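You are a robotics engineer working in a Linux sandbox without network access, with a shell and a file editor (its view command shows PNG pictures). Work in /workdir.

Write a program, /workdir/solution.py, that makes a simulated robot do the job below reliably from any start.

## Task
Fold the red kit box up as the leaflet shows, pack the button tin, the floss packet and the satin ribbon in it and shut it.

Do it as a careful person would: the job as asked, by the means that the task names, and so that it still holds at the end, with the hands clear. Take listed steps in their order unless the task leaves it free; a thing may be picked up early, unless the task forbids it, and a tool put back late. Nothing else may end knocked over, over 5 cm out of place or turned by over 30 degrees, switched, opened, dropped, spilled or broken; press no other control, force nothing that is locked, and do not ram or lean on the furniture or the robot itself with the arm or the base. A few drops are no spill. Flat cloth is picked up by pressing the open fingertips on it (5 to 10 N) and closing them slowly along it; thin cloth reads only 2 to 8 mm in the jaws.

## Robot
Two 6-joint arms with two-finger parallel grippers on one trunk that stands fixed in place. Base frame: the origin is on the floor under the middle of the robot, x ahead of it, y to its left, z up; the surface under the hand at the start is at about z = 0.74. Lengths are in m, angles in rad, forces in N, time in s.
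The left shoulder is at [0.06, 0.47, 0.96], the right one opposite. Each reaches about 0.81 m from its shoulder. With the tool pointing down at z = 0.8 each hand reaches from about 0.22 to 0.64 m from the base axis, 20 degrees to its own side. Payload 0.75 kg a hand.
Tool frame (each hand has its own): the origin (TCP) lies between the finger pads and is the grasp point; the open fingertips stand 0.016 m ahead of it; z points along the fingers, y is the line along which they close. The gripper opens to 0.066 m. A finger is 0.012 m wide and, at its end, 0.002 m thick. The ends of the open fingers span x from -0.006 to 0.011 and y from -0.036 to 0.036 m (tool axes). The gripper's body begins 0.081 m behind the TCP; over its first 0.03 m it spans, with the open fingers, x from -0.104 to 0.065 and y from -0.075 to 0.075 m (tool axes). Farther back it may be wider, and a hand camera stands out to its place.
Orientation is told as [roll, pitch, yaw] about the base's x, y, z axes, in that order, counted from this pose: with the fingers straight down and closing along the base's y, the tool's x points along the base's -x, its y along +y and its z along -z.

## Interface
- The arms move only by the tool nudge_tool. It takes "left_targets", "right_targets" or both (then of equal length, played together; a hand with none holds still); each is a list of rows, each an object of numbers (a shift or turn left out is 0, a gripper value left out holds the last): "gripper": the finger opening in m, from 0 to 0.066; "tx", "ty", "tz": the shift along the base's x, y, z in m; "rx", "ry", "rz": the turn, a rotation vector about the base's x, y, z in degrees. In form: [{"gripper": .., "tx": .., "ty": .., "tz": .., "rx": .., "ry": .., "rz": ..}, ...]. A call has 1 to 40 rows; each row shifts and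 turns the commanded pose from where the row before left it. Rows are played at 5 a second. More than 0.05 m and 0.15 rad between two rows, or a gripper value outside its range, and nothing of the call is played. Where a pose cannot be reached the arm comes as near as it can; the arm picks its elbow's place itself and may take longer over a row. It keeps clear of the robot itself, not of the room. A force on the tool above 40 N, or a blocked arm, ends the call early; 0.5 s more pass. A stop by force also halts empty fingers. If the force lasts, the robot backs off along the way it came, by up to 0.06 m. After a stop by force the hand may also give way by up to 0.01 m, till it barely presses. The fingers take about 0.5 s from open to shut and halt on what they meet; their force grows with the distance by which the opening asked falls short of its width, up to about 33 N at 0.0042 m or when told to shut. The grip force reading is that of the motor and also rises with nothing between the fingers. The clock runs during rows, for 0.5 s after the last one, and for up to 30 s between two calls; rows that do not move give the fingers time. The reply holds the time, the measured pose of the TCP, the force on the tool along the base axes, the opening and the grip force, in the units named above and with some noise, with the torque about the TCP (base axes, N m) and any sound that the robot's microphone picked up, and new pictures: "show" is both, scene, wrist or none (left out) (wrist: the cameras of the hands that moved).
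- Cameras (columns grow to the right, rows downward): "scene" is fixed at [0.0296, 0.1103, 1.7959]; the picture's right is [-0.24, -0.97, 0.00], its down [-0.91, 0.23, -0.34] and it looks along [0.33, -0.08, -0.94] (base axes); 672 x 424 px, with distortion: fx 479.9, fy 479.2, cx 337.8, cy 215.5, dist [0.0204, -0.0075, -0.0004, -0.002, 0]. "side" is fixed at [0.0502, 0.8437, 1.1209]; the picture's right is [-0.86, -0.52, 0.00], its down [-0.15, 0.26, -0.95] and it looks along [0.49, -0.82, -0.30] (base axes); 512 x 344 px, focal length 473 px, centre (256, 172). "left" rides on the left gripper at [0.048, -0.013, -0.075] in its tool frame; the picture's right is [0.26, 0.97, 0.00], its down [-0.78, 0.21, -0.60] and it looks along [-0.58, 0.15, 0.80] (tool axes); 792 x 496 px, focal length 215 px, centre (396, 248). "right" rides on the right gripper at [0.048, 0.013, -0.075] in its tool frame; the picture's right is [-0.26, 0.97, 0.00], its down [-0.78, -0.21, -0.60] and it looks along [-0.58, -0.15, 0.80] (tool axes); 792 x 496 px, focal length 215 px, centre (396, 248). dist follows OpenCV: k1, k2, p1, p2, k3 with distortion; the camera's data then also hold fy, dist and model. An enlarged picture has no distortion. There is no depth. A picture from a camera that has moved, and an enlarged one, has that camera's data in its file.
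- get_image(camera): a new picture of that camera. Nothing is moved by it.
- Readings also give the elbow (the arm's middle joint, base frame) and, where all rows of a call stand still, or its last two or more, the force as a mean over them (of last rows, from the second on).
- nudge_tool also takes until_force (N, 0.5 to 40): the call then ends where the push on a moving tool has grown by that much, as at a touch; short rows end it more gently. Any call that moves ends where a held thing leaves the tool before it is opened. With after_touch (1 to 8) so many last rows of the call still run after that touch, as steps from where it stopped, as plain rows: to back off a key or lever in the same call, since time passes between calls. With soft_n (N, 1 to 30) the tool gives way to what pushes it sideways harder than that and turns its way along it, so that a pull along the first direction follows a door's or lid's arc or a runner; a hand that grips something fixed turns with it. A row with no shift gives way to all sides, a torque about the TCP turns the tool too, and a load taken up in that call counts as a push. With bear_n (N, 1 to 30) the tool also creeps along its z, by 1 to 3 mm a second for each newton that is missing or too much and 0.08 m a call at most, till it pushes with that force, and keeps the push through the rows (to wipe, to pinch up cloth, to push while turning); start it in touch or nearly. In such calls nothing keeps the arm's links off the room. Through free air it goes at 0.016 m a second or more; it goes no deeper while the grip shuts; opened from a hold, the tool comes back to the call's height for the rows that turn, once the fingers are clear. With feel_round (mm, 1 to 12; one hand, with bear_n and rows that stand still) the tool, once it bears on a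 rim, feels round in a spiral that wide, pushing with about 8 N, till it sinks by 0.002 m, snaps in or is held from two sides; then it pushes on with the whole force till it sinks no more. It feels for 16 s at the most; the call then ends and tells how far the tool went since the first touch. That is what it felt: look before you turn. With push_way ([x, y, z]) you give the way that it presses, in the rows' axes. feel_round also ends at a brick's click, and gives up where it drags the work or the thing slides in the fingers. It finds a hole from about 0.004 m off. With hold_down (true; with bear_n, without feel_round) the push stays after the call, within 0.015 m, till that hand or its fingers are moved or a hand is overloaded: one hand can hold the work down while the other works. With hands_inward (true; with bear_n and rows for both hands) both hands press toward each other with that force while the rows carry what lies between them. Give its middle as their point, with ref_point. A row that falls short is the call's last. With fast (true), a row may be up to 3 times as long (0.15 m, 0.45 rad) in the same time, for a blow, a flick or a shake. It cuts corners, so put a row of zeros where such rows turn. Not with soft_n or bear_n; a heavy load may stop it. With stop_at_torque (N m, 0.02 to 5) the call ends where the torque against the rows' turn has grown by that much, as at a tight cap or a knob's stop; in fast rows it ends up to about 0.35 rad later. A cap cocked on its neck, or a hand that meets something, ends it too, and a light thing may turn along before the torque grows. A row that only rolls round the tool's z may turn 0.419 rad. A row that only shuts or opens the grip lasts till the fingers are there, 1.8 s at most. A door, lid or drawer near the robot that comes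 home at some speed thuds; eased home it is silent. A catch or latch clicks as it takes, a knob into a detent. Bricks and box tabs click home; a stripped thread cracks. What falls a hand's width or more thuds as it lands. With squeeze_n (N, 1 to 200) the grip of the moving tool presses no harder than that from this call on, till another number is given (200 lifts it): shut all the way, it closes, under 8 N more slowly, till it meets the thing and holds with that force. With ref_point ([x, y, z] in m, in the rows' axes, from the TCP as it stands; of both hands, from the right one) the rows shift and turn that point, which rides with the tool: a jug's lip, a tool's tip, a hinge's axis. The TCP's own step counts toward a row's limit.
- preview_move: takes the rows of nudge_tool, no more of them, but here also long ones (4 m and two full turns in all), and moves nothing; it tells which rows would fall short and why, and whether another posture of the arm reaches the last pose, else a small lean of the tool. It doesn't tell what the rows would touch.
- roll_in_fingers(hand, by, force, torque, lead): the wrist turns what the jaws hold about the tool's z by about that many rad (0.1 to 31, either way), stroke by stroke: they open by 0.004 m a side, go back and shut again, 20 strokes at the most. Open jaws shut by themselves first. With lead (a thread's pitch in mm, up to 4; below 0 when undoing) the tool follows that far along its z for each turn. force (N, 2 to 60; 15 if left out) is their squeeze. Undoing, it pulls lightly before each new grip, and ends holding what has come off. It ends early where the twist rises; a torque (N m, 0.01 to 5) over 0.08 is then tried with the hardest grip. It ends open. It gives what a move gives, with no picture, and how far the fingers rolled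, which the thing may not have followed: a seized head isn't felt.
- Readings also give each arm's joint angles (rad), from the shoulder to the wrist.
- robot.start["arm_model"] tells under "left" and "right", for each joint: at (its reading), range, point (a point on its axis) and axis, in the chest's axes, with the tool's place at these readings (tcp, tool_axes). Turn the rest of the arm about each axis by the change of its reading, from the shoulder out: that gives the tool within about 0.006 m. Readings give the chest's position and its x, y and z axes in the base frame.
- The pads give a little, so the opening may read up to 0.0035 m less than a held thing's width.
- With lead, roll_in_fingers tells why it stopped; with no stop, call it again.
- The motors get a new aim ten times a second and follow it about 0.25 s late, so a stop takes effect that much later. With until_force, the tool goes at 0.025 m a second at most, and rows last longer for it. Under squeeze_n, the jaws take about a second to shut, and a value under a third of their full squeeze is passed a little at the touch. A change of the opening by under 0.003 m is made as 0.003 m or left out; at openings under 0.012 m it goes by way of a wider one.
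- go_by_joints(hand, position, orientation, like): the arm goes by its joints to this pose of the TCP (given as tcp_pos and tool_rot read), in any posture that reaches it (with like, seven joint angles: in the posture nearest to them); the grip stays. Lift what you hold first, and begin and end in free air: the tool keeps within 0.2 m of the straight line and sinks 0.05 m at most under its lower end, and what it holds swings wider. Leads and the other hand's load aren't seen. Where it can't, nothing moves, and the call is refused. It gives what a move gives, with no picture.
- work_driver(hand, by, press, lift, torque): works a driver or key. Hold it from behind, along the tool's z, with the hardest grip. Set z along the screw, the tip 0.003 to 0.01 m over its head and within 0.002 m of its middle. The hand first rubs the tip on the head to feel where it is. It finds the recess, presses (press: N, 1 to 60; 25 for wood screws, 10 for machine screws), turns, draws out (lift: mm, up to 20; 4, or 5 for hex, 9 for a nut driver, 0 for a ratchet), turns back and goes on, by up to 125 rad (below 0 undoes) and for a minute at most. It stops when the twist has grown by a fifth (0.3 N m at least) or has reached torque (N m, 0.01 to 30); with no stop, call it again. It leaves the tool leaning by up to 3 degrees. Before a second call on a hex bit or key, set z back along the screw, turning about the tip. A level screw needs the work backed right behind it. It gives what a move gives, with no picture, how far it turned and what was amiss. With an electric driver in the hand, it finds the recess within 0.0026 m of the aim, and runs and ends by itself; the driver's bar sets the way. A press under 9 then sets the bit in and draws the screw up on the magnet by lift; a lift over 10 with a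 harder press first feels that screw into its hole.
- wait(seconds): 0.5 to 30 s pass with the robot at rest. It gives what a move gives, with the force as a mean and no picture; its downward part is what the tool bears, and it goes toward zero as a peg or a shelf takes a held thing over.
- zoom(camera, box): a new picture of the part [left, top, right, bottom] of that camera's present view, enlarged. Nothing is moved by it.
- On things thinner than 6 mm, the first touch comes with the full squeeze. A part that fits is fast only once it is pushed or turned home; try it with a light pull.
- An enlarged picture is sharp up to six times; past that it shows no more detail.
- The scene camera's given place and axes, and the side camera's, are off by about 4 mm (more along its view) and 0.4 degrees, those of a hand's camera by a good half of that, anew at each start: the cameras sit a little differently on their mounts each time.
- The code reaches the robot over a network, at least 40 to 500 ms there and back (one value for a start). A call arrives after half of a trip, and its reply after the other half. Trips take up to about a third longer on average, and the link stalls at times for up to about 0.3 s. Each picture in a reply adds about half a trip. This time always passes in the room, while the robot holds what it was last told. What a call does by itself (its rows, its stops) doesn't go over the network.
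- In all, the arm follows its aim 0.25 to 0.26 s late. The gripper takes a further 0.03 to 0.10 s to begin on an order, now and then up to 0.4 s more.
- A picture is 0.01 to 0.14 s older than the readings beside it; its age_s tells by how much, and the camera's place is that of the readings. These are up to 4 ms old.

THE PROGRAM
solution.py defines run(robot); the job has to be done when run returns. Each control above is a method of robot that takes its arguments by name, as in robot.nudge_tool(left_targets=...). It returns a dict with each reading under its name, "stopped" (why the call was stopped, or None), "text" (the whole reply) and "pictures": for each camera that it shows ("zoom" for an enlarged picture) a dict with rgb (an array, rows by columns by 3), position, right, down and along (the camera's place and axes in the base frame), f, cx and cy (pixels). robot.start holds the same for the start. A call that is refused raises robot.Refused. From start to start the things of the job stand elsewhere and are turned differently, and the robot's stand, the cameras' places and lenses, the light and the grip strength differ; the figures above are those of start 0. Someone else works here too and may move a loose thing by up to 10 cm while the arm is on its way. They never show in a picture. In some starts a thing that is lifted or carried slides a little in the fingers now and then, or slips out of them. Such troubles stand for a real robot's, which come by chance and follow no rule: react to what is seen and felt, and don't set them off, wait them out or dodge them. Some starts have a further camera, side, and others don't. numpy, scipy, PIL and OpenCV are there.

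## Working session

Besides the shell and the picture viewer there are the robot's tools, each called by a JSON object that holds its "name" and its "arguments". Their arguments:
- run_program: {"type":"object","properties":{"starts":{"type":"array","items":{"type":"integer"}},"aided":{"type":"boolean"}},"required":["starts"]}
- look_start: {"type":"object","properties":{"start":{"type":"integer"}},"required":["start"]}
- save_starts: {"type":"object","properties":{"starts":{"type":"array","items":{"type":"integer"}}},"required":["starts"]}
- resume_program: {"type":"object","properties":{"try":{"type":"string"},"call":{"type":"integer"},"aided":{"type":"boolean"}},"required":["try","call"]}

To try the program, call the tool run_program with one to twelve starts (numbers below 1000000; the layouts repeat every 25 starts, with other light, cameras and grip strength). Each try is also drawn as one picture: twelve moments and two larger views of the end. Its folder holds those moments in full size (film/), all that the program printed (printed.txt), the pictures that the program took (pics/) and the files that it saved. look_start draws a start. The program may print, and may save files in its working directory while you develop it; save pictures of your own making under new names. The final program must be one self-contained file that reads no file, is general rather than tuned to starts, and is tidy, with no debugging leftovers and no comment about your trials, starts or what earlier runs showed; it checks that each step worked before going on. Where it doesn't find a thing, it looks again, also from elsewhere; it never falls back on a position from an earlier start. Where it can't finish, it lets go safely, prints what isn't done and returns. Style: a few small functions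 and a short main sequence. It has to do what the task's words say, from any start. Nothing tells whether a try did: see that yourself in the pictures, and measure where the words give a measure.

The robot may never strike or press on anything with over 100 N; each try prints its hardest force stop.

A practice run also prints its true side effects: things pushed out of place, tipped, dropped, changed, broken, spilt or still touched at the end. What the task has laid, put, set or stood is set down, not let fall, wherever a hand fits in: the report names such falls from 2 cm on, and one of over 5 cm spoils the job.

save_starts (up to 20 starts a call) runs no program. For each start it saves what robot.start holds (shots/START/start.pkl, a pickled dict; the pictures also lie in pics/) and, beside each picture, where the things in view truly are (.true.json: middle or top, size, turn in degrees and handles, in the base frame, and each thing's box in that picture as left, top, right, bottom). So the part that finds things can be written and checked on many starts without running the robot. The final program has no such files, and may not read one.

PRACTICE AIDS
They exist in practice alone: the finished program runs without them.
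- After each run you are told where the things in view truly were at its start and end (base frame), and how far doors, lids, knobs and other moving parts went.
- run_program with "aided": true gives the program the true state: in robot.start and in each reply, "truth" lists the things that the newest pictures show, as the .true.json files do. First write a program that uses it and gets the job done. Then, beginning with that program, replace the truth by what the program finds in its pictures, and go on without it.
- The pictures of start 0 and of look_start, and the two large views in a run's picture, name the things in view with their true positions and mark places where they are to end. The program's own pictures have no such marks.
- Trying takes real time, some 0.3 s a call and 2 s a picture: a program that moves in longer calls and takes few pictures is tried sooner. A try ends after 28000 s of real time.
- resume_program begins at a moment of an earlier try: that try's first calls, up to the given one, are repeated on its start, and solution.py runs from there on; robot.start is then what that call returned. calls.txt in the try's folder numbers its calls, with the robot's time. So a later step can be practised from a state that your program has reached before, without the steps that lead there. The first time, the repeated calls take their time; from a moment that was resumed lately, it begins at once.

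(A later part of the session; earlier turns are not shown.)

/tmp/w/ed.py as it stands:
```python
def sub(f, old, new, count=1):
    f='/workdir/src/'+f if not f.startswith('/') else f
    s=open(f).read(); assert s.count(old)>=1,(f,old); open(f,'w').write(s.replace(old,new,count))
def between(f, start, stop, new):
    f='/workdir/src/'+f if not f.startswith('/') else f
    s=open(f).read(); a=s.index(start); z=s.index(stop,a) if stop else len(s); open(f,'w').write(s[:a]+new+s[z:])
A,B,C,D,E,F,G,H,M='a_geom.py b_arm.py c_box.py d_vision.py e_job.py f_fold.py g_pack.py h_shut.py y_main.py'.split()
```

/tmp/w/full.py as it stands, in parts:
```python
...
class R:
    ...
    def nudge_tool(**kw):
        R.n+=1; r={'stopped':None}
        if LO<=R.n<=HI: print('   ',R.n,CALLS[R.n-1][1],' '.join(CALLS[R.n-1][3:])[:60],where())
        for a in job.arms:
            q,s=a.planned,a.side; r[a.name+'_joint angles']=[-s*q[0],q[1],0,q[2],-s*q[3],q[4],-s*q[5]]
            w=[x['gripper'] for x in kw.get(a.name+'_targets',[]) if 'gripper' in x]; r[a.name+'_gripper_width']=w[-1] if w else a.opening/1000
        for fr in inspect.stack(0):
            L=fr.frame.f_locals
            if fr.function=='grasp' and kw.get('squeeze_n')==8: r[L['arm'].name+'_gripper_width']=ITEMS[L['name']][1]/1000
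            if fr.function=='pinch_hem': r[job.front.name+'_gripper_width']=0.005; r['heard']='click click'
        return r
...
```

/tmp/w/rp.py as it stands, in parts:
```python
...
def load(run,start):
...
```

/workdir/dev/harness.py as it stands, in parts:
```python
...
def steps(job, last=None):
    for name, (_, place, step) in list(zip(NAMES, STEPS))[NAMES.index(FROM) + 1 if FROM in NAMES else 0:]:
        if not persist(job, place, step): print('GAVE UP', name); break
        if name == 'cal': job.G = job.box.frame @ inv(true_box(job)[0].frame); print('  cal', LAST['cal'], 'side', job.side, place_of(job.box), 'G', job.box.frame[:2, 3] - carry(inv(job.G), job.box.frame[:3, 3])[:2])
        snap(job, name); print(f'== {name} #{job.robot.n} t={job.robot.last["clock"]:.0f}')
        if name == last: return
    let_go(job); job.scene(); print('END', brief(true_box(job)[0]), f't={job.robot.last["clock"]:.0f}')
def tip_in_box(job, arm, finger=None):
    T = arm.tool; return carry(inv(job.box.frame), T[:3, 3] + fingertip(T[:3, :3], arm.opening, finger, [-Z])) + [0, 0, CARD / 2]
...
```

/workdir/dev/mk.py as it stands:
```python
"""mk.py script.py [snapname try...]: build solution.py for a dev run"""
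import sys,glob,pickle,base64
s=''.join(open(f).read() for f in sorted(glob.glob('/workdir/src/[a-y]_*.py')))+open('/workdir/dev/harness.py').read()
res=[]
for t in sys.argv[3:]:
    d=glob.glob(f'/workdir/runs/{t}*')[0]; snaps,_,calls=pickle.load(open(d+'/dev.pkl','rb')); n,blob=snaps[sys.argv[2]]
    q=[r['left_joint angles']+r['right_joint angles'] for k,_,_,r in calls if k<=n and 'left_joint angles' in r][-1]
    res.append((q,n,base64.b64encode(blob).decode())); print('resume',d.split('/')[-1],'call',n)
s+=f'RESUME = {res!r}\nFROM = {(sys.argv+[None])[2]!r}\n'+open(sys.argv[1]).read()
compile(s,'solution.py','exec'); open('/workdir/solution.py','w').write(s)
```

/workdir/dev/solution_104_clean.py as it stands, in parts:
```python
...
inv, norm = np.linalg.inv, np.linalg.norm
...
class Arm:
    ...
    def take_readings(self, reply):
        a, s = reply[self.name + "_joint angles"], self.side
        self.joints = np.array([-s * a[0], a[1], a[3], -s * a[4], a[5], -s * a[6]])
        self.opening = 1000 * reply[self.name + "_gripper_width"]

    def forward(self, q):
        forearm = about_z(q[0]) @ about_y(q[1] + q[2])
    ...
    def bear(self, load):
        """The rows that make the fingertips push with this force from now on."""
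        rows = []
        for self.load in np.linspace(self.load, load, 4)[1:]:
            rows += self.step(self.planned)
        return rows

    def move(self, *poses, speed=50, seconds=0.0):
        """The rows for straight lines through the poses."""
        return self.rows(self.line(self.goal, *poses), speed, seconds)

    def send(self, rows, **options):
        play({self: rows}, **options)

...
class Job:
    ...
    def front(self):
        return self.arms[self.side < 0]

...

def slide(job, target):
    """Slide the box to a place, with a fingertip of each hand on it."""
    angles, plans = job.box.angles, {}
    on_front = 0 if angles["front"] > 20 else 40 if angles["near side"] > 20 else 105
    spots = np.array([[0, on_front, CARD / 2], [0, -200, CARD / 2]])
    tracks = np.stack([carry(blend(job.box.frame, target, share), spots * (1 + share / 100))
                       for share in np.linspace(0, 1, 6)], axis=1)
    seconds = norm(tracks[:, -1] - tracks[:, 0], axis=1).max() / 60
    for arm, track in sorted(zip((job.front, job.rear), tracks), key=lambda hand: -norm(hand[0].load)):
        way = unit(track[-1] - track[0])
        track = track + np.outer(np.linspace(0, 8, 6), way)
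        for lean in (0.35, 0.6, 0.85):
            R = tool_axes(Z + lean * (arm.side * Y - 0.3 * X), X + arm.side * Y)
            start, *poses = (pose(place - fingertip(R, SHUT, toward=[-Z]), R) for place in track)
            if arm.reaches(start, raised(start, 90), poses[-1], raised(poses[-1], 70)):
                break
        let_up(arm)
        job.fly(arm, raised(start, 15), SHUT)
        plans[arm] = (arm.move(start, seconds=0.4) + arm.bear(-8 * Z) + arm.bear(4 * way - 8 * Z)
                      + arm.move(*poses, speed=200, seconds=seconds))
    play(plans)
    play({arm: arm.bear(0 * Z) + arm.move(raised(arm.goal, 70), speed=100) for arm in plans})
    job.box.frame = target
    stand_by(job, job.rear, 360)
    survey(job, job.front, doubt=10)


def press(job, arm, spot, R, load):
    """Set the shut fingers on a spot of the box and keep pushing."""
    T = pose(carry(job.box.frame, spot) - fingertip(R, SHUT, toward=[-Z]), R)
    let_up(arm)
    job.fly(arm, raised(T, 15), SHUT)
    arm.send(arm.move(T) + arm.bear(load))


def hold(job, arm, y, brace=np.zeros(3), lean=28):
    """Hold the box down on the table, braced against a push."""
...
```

```bash
cd /workdir; python3 - <<'E'
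exec(open('/tmp/w/ed.py').read())
sub(B,'''        self.opening = 1000 * reply[self.name + "_gripper_width"]
''','''        self.opening = 1000 * reply[self.name + "_gripper_width"]
        self.force = norm(reply[self.name + "_wrist_force"])
''')
sub(F,'''    """Set the shut fingers on a spot of the box and keep pushing."""''','''    """Set the shut fingers on a spot of the box and keep pushing, well short of the force that stops the arms."""''')
sub(F,'''    arm.send(arm.move(T) + arm.bear(load))
''','''    arm.send(arm.move(T) + arm.bear(load))
    if arm.force > HARDEST_HOLD:
        arm.send(arm.bear(load + (arm.force - HARDEST_HOLD) * Z))
''')
sub(F,'''def slide(job, target):''','''HARDEST_HOLD = 31


def slide(job, target):''')
import pickle,glob
for f in sorted(glob.glob('runs/*/dev.pkl')):
    if f[5:8] in('088','089','090','098','101','102','067'):
        s=pickle.load(open(f,'rb'))[0]
        if 'ribbon' in s: print(f[5:-8],s['ribbon'][0],end='; ')
E
cat > dev/proud.py <<'E'

_lower = lower_lid
def lower_lid(job, start, stop): _lower(job, start, min(stop, 85))
_flush = press_lid_flush
def press_lid_flush(job, force): _flush(job, force); print('  pressed', force, tip_in_box(job, job.front), round(job.front.force))
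def script(job): steps(job)
E
```

```text
067_start70 397; 067_start71 389; 067_start76 383; 067_start78 431; 067_start79 391; 067_start80 380; 067_start81 391; 067_start82 376; 067_start83 389; 067_start84 400; 067_start85 481; 067_start86 379; 102_start203 537; 102_start208 515; 102_start209 506; 102_start210 496; 102_start213 434; 102_start220 489; 102_start221 522; 102_start222 502; 
```

```bash
cd /workdir; sed -i "s/q,s=a.planned,a.side; r\[/q,s=a.planned,a.side; r[a.name+'_wrist_force']=[0,0,0]; r[/" /tmp/w/full.py; python3 dev/mk.py dev/proud.py ribbon 102_start213 102_start220
```

```text
resume 102_start213 call 434
resume 102_start220 call 489
```

{"name": "resume_program", "arguments": {"try": "102_start213", "call": 434, "aided": true}}

```text
start 213: the program ran to its end; ended at 1440 s after 38 calls; force stops 0; side effects: kit tin was dropped, not set down; button tin was let fall 5 cm into its place; picture: runs/106_start213/film.png
truly, at the start (base frame, m): red kit box middle [0.419, 0.085, 0.741], turned 150.0 degrees; button tin middle [0.398, 0.322, 0.749], turned 107.0 degrees; red kit box inside top [0.418, 0.084, 0.742], turned 150.0 degrees; floss packet middle [0.551, 0.312, 0.749], turned -172.0 degrees; satin ribbon middle [0.589, -0.263, 0.749], turned 164.0 degrees; red kit box back wall middle [0.363, -0.01, 0.741], turned to -0.0 degrees (shut 90.0, open 0.0); red kit box lid middle [0.309, -0.103, 0.741], turned to -0.0 degrees (shut 90.0, open 0.0); red kit box right front ear middle [0.383, 0.235, 0.741], turned to -0.0 degrees (shut 90.0, open 0.0); red kit box left back ear middle [0.455, -0.063, 0.741], turned to 0.0 degrees (shut 90.0, open 0.0); red kit box left lid wing middle [0.392, -0.155, 0.741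], turned to 0.0 degrees (shut 90.0, open 0.0); red kit box right back ear middle [0.271, 0.044, 0.741], turned to 0.0 degrees (shut 90.0, open 0.0); red kit box inner wall middle [0.503, 0.23, 0.741], turned to -0.0 degrees (shut 90.0, open 0.0); red kit box right lid wing middle [0.222, -0.056, 0.741], turned to 0.0 degrees (shut 90.0, open 0.0); red kit box wall top middle [0.489, 0.205, 0.741], turned to -0.0 degrees (shut 90.0, open 0.0); red kit box front wall middle [0.474, 0.181, 0.741], turned to -0.0 degrees (shut 90.0, open 0.0); red kit box lid flap middle [0.257, -0.192, 0.741], turned to 0.0 degrees (shut 90.0, open 0.0)
truly, at the end (base frame, m): red kit box middle [0.4, 0.007, 0.741], turned -180.0 degrees; button tin middle [0.433, 0.039, 0.751], turned 90.0 degrees; red kit box inside top [0.4, 0.006, 0.742], turned -180.0 degrees; floss packet middle [0.37, 0.029, 0.751], turned -89.0 degrees; satin ribbon middle [0.419, -0.037, 0.751], turned -78.0 degrees; corner post middle [0.37, -0.85, 0.793], turned -90.0 degrees; red kit box wall top middle [0.399, 0.09, 0.793], turned to 90.4 degrees (shut 90.0, open 0.0); red kit box right front ear middle [0.347, 0.089, 0.767], turned to 89.6 degrees (shut 90.0, open 0.0)
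truly, parts that move: red kit box back wall turns from 90 (shut) to 0 (open) degrees: -0 at the start, -0.8 to 90.6 on the way, 88.2 at the end; red kit box lid turns from 90 (shut) to 0 (open) degrees: -0 at the start, -1.6 to 92.8 on the way, 92.8 at the end; red kit box right front ear turns from 90 (shut) to 0 (open) degrees: -0 at the start, -27.7 to 134.1 on the way, 89.6 at the end; red kit box left back ear turns from 90 (shut) to 0 (open) degrees: 0 at the start, -5.5 to 166.3 on the way, 97.9 at the end; red kit box left lid wing turns from 90 (shut) to 0 (open) degrees: 0 at the start, 0 to 150.5 on the way, 89.4 at the end; red kit box right back ear turns from 90 (shut) to 0 (open) degrees: 0 at the start, -27.7 to 162.8 on the way, 96.4 at the end; red kit box inner wall turns from 90 (shut) to 0 (open) degrees: -0 at the start, -0 to 126.2 on the way, 88.8 at the end; red kit box right lid wing turns from 90 (shut) to 0 (open) degrees: 0 at the start, 0 to 160.6 on the way, 95.6 at the end
```

{"name": "resume_program", "arguments": {"try": "102_start220", "call": 489, "aided": true}}

```text
start 220: the program ran to its end; ended at 1642 s after 53 calls; force stops 0; side effects: kit ribbon was dropped, not set down; satin ribbon was let fall 5 cm into its place; picture: runs/107_start220/film.png
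truly, at the start (base frame, m): red kit box middle [0.449, 0.012, 0.741], turned -10.0 degrees; button tin middle [0.516, 0.443, 0.749], turned 37.0 degrees; red kit box inside top [0.449, 0.014, 0.742], turned -10.0 degrees; floss packet middle [0.701, 0.288, 0.749], turned 72.0 degrees; satin ribbon middle [0.43, -0.344, 0.749], turned 40.0 degrees; red kit box left front ear middle [0.326, -0.08, 0.741], turned to -0.0 degrees (shut 90.0, open 0.0); red kit box left side middle [0.344, 0.03, 0.741], turned to -0.0 degrees (shut 90.0, open 0.0); red kit box left lid wing middle [0.389, 0.247, 0.741], turned to 0.0 degrees (shut 90.0, open 0.0); red kit box front wall middle [0.431, -0.097, 0.741], turned to -0.0 degrees (shut 90.0, open 0.0); red kit box wall top middle [0.426, -0.125, 0.741], turned to -0.0 degrees (shut 90.0, open 0.0); red kit box lid middle [0.485, 0.227, 0.741], turned to 0.0 degrees (shut 90.0, open 0.0); red kit box lid flap middle [0.503, 0.329, 0.741], turned to 0.0 degrees (shut 90.0, open 0.0); red kit box inner wall middle [0.422, -0.152, 0.741], turned to -0.0 degrees (shut 90.0, open 0.0); red kit box left back ear middle [0.362, 0.139, 0.741], turned to 0.0 degrees (shut 90.0, open 0.0); red kit box back wall middle [0.468, 0.122, 0.741], turned to -0.0 degrees (shut 90.0, open 0.0); red kit box right lid wing middle [0.583, 0.215, 0.741], turned to 0.0 degrees (shut 90.0, open 0.0)
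truly, at the end (base frame, m): red kit box middle [0.402, -0.011, 0.741], turned -1.0 degrees; button tin middle [0.431, 0.021, 0.751], turned 89.0 degrees; red kit box inside top [0.402, -0.01, 0.742], turned -1.0 degrees; floss packet middle [0.375, 0.014, 0.751], turned 90.0 degrees; satin ribbon middle [0.423, -0.05, 0.751], turned 129.0 degrees; corner post middle [0.42, -0.8, 0.793], turned -90.0 degrees; red kit box left front ear middle [0.349, -0.093, 0.767], turned to 89.6 degrees (shut 90.0, open 0.0); red kit box wall top middle [0.401, -0.094, 0.793], turned to 94.9 degrees (shut 90.0, open 0.0)
truly, parts that move: red kit box left front ear turns from 90 (shut) to 0 (open) degrees: -0 at the start, -22.6 to 133.5 on the way, 89.6 at the end; red kit box left side turns from 90 (shut) to 0 (open) degrees: -0 at the start, -0 to 147.1 on the way, 89.6 at the end; red kit box left lid wing turns from 90 (shut) to 0 (open) degrees: 0 at the start, 0 to 157.2 on the way, 93.2 at the end; red kit box front wall turns from 90 (shut) to 0 (open) degrees: -0 at the start, -0 to 90.5 on the way, 89.5 at the end; red kit box wall top turns from 90 (shut) to 0 (open) degrees: -0 at the start, -0 to 111.8 on the way, 94.9 at the end; red kit box lid turns from 90 (shut) to 0 (open) degrees: 0 at the start, -1.4 to 94.3 on the way, 94.3 at the end; red kit box lid flap turns from 90 (shut) to 0 (open) degrees: 0 at the start, -16 to 111.7 on the way, 85.5 at the end; red kit box inner wall turns from 90 (shut) to 0 (open) degrees: -0 at the start, -0.1 to 94.7 on the way, 84.3 at the end
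```

```bash
cd /workdir; for d in runs/106_start213 runs/107_start220; do grep -v '^$' $d/printed.txt | cut -c1-200; echo; done; cat src/[a-y]_*.py > solution.py
```

```text
  #440 F (398,8,-0.3)   
  #457 F back 90/35 lid 84/85 flap 90/93 (399,9,-0.0) ERR [ -0.4 -11.1] 0.0  
  pressed 0 [-1.1 60.2 51.6] 5
  #464 F back 75/35 lid 103/93 flap 90/87 (399,9,0.2) ERR [-0.1 -9.7] 0.3  
== shut #465 t=1421
END (399,9,0.0) front=90 rim=90 inner=179 back=35 lid=93 flap=87 fs=89 ffe=90 fbe=98 fw=89 ns=89 nfe=90 nbe=96 nw=96 t=1439

  #495 F (401,-6,-0.2)   
  #512 F back 88/33 lid 80/82 flap 90/94 (402,-6,-0.6) ERR [-0.1 11.7] -0.1  
  #526 F back 101/33 lid 72/88 flap 90/91 (404,-6,0.1) ERR [-0.6 10.7] 0.2  
  pressed 3 [-2.5 62.2 46.7] 3
  #534 F back 76/33 lid 101/94 flap 90/86 (404,-6,-0.0) ERR [-0.1 10. ] -0.2  
== shut #535 t=1623
END (404,-6,0.0) front=90 rim=95 inner=179 back=33 lid=94 flap=86 fs=90 ffe=90 fbe=97 fw=88 ns=90 nfe=90 nbe=98 nw=93 t=1641
```

```bash
cd /workdir; python3 -m py_compile solution.py && diff solution.py dev/solution_104_clean.py; grep -n -i "harness\|truth\|pickle\|open(" solution.py; wc -l solution.py; cp solution.py dev/solution_108_clean.py; rm -rf dev/src_108; cp -r src dev/src_108
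```

```text
133d132
<         self.force = norm(reply[self.name + "_wrist_force"])
914,916d912
< HARDEST_HOLD = 31
< 
< 
945c941
<     """Set the shut fingers on a spot of the box and keep pushing, well short of the force that stops the arms."""
---
>     """Set the shut fingers on a spot of the box and keep pushing."""
950,951d945
<     if arm.force > HARDEST_HOLD:
<         arm.send(arm.bear(load + (arm.force - HARDEST_HOLD) * Z))
1889 solution.py
```

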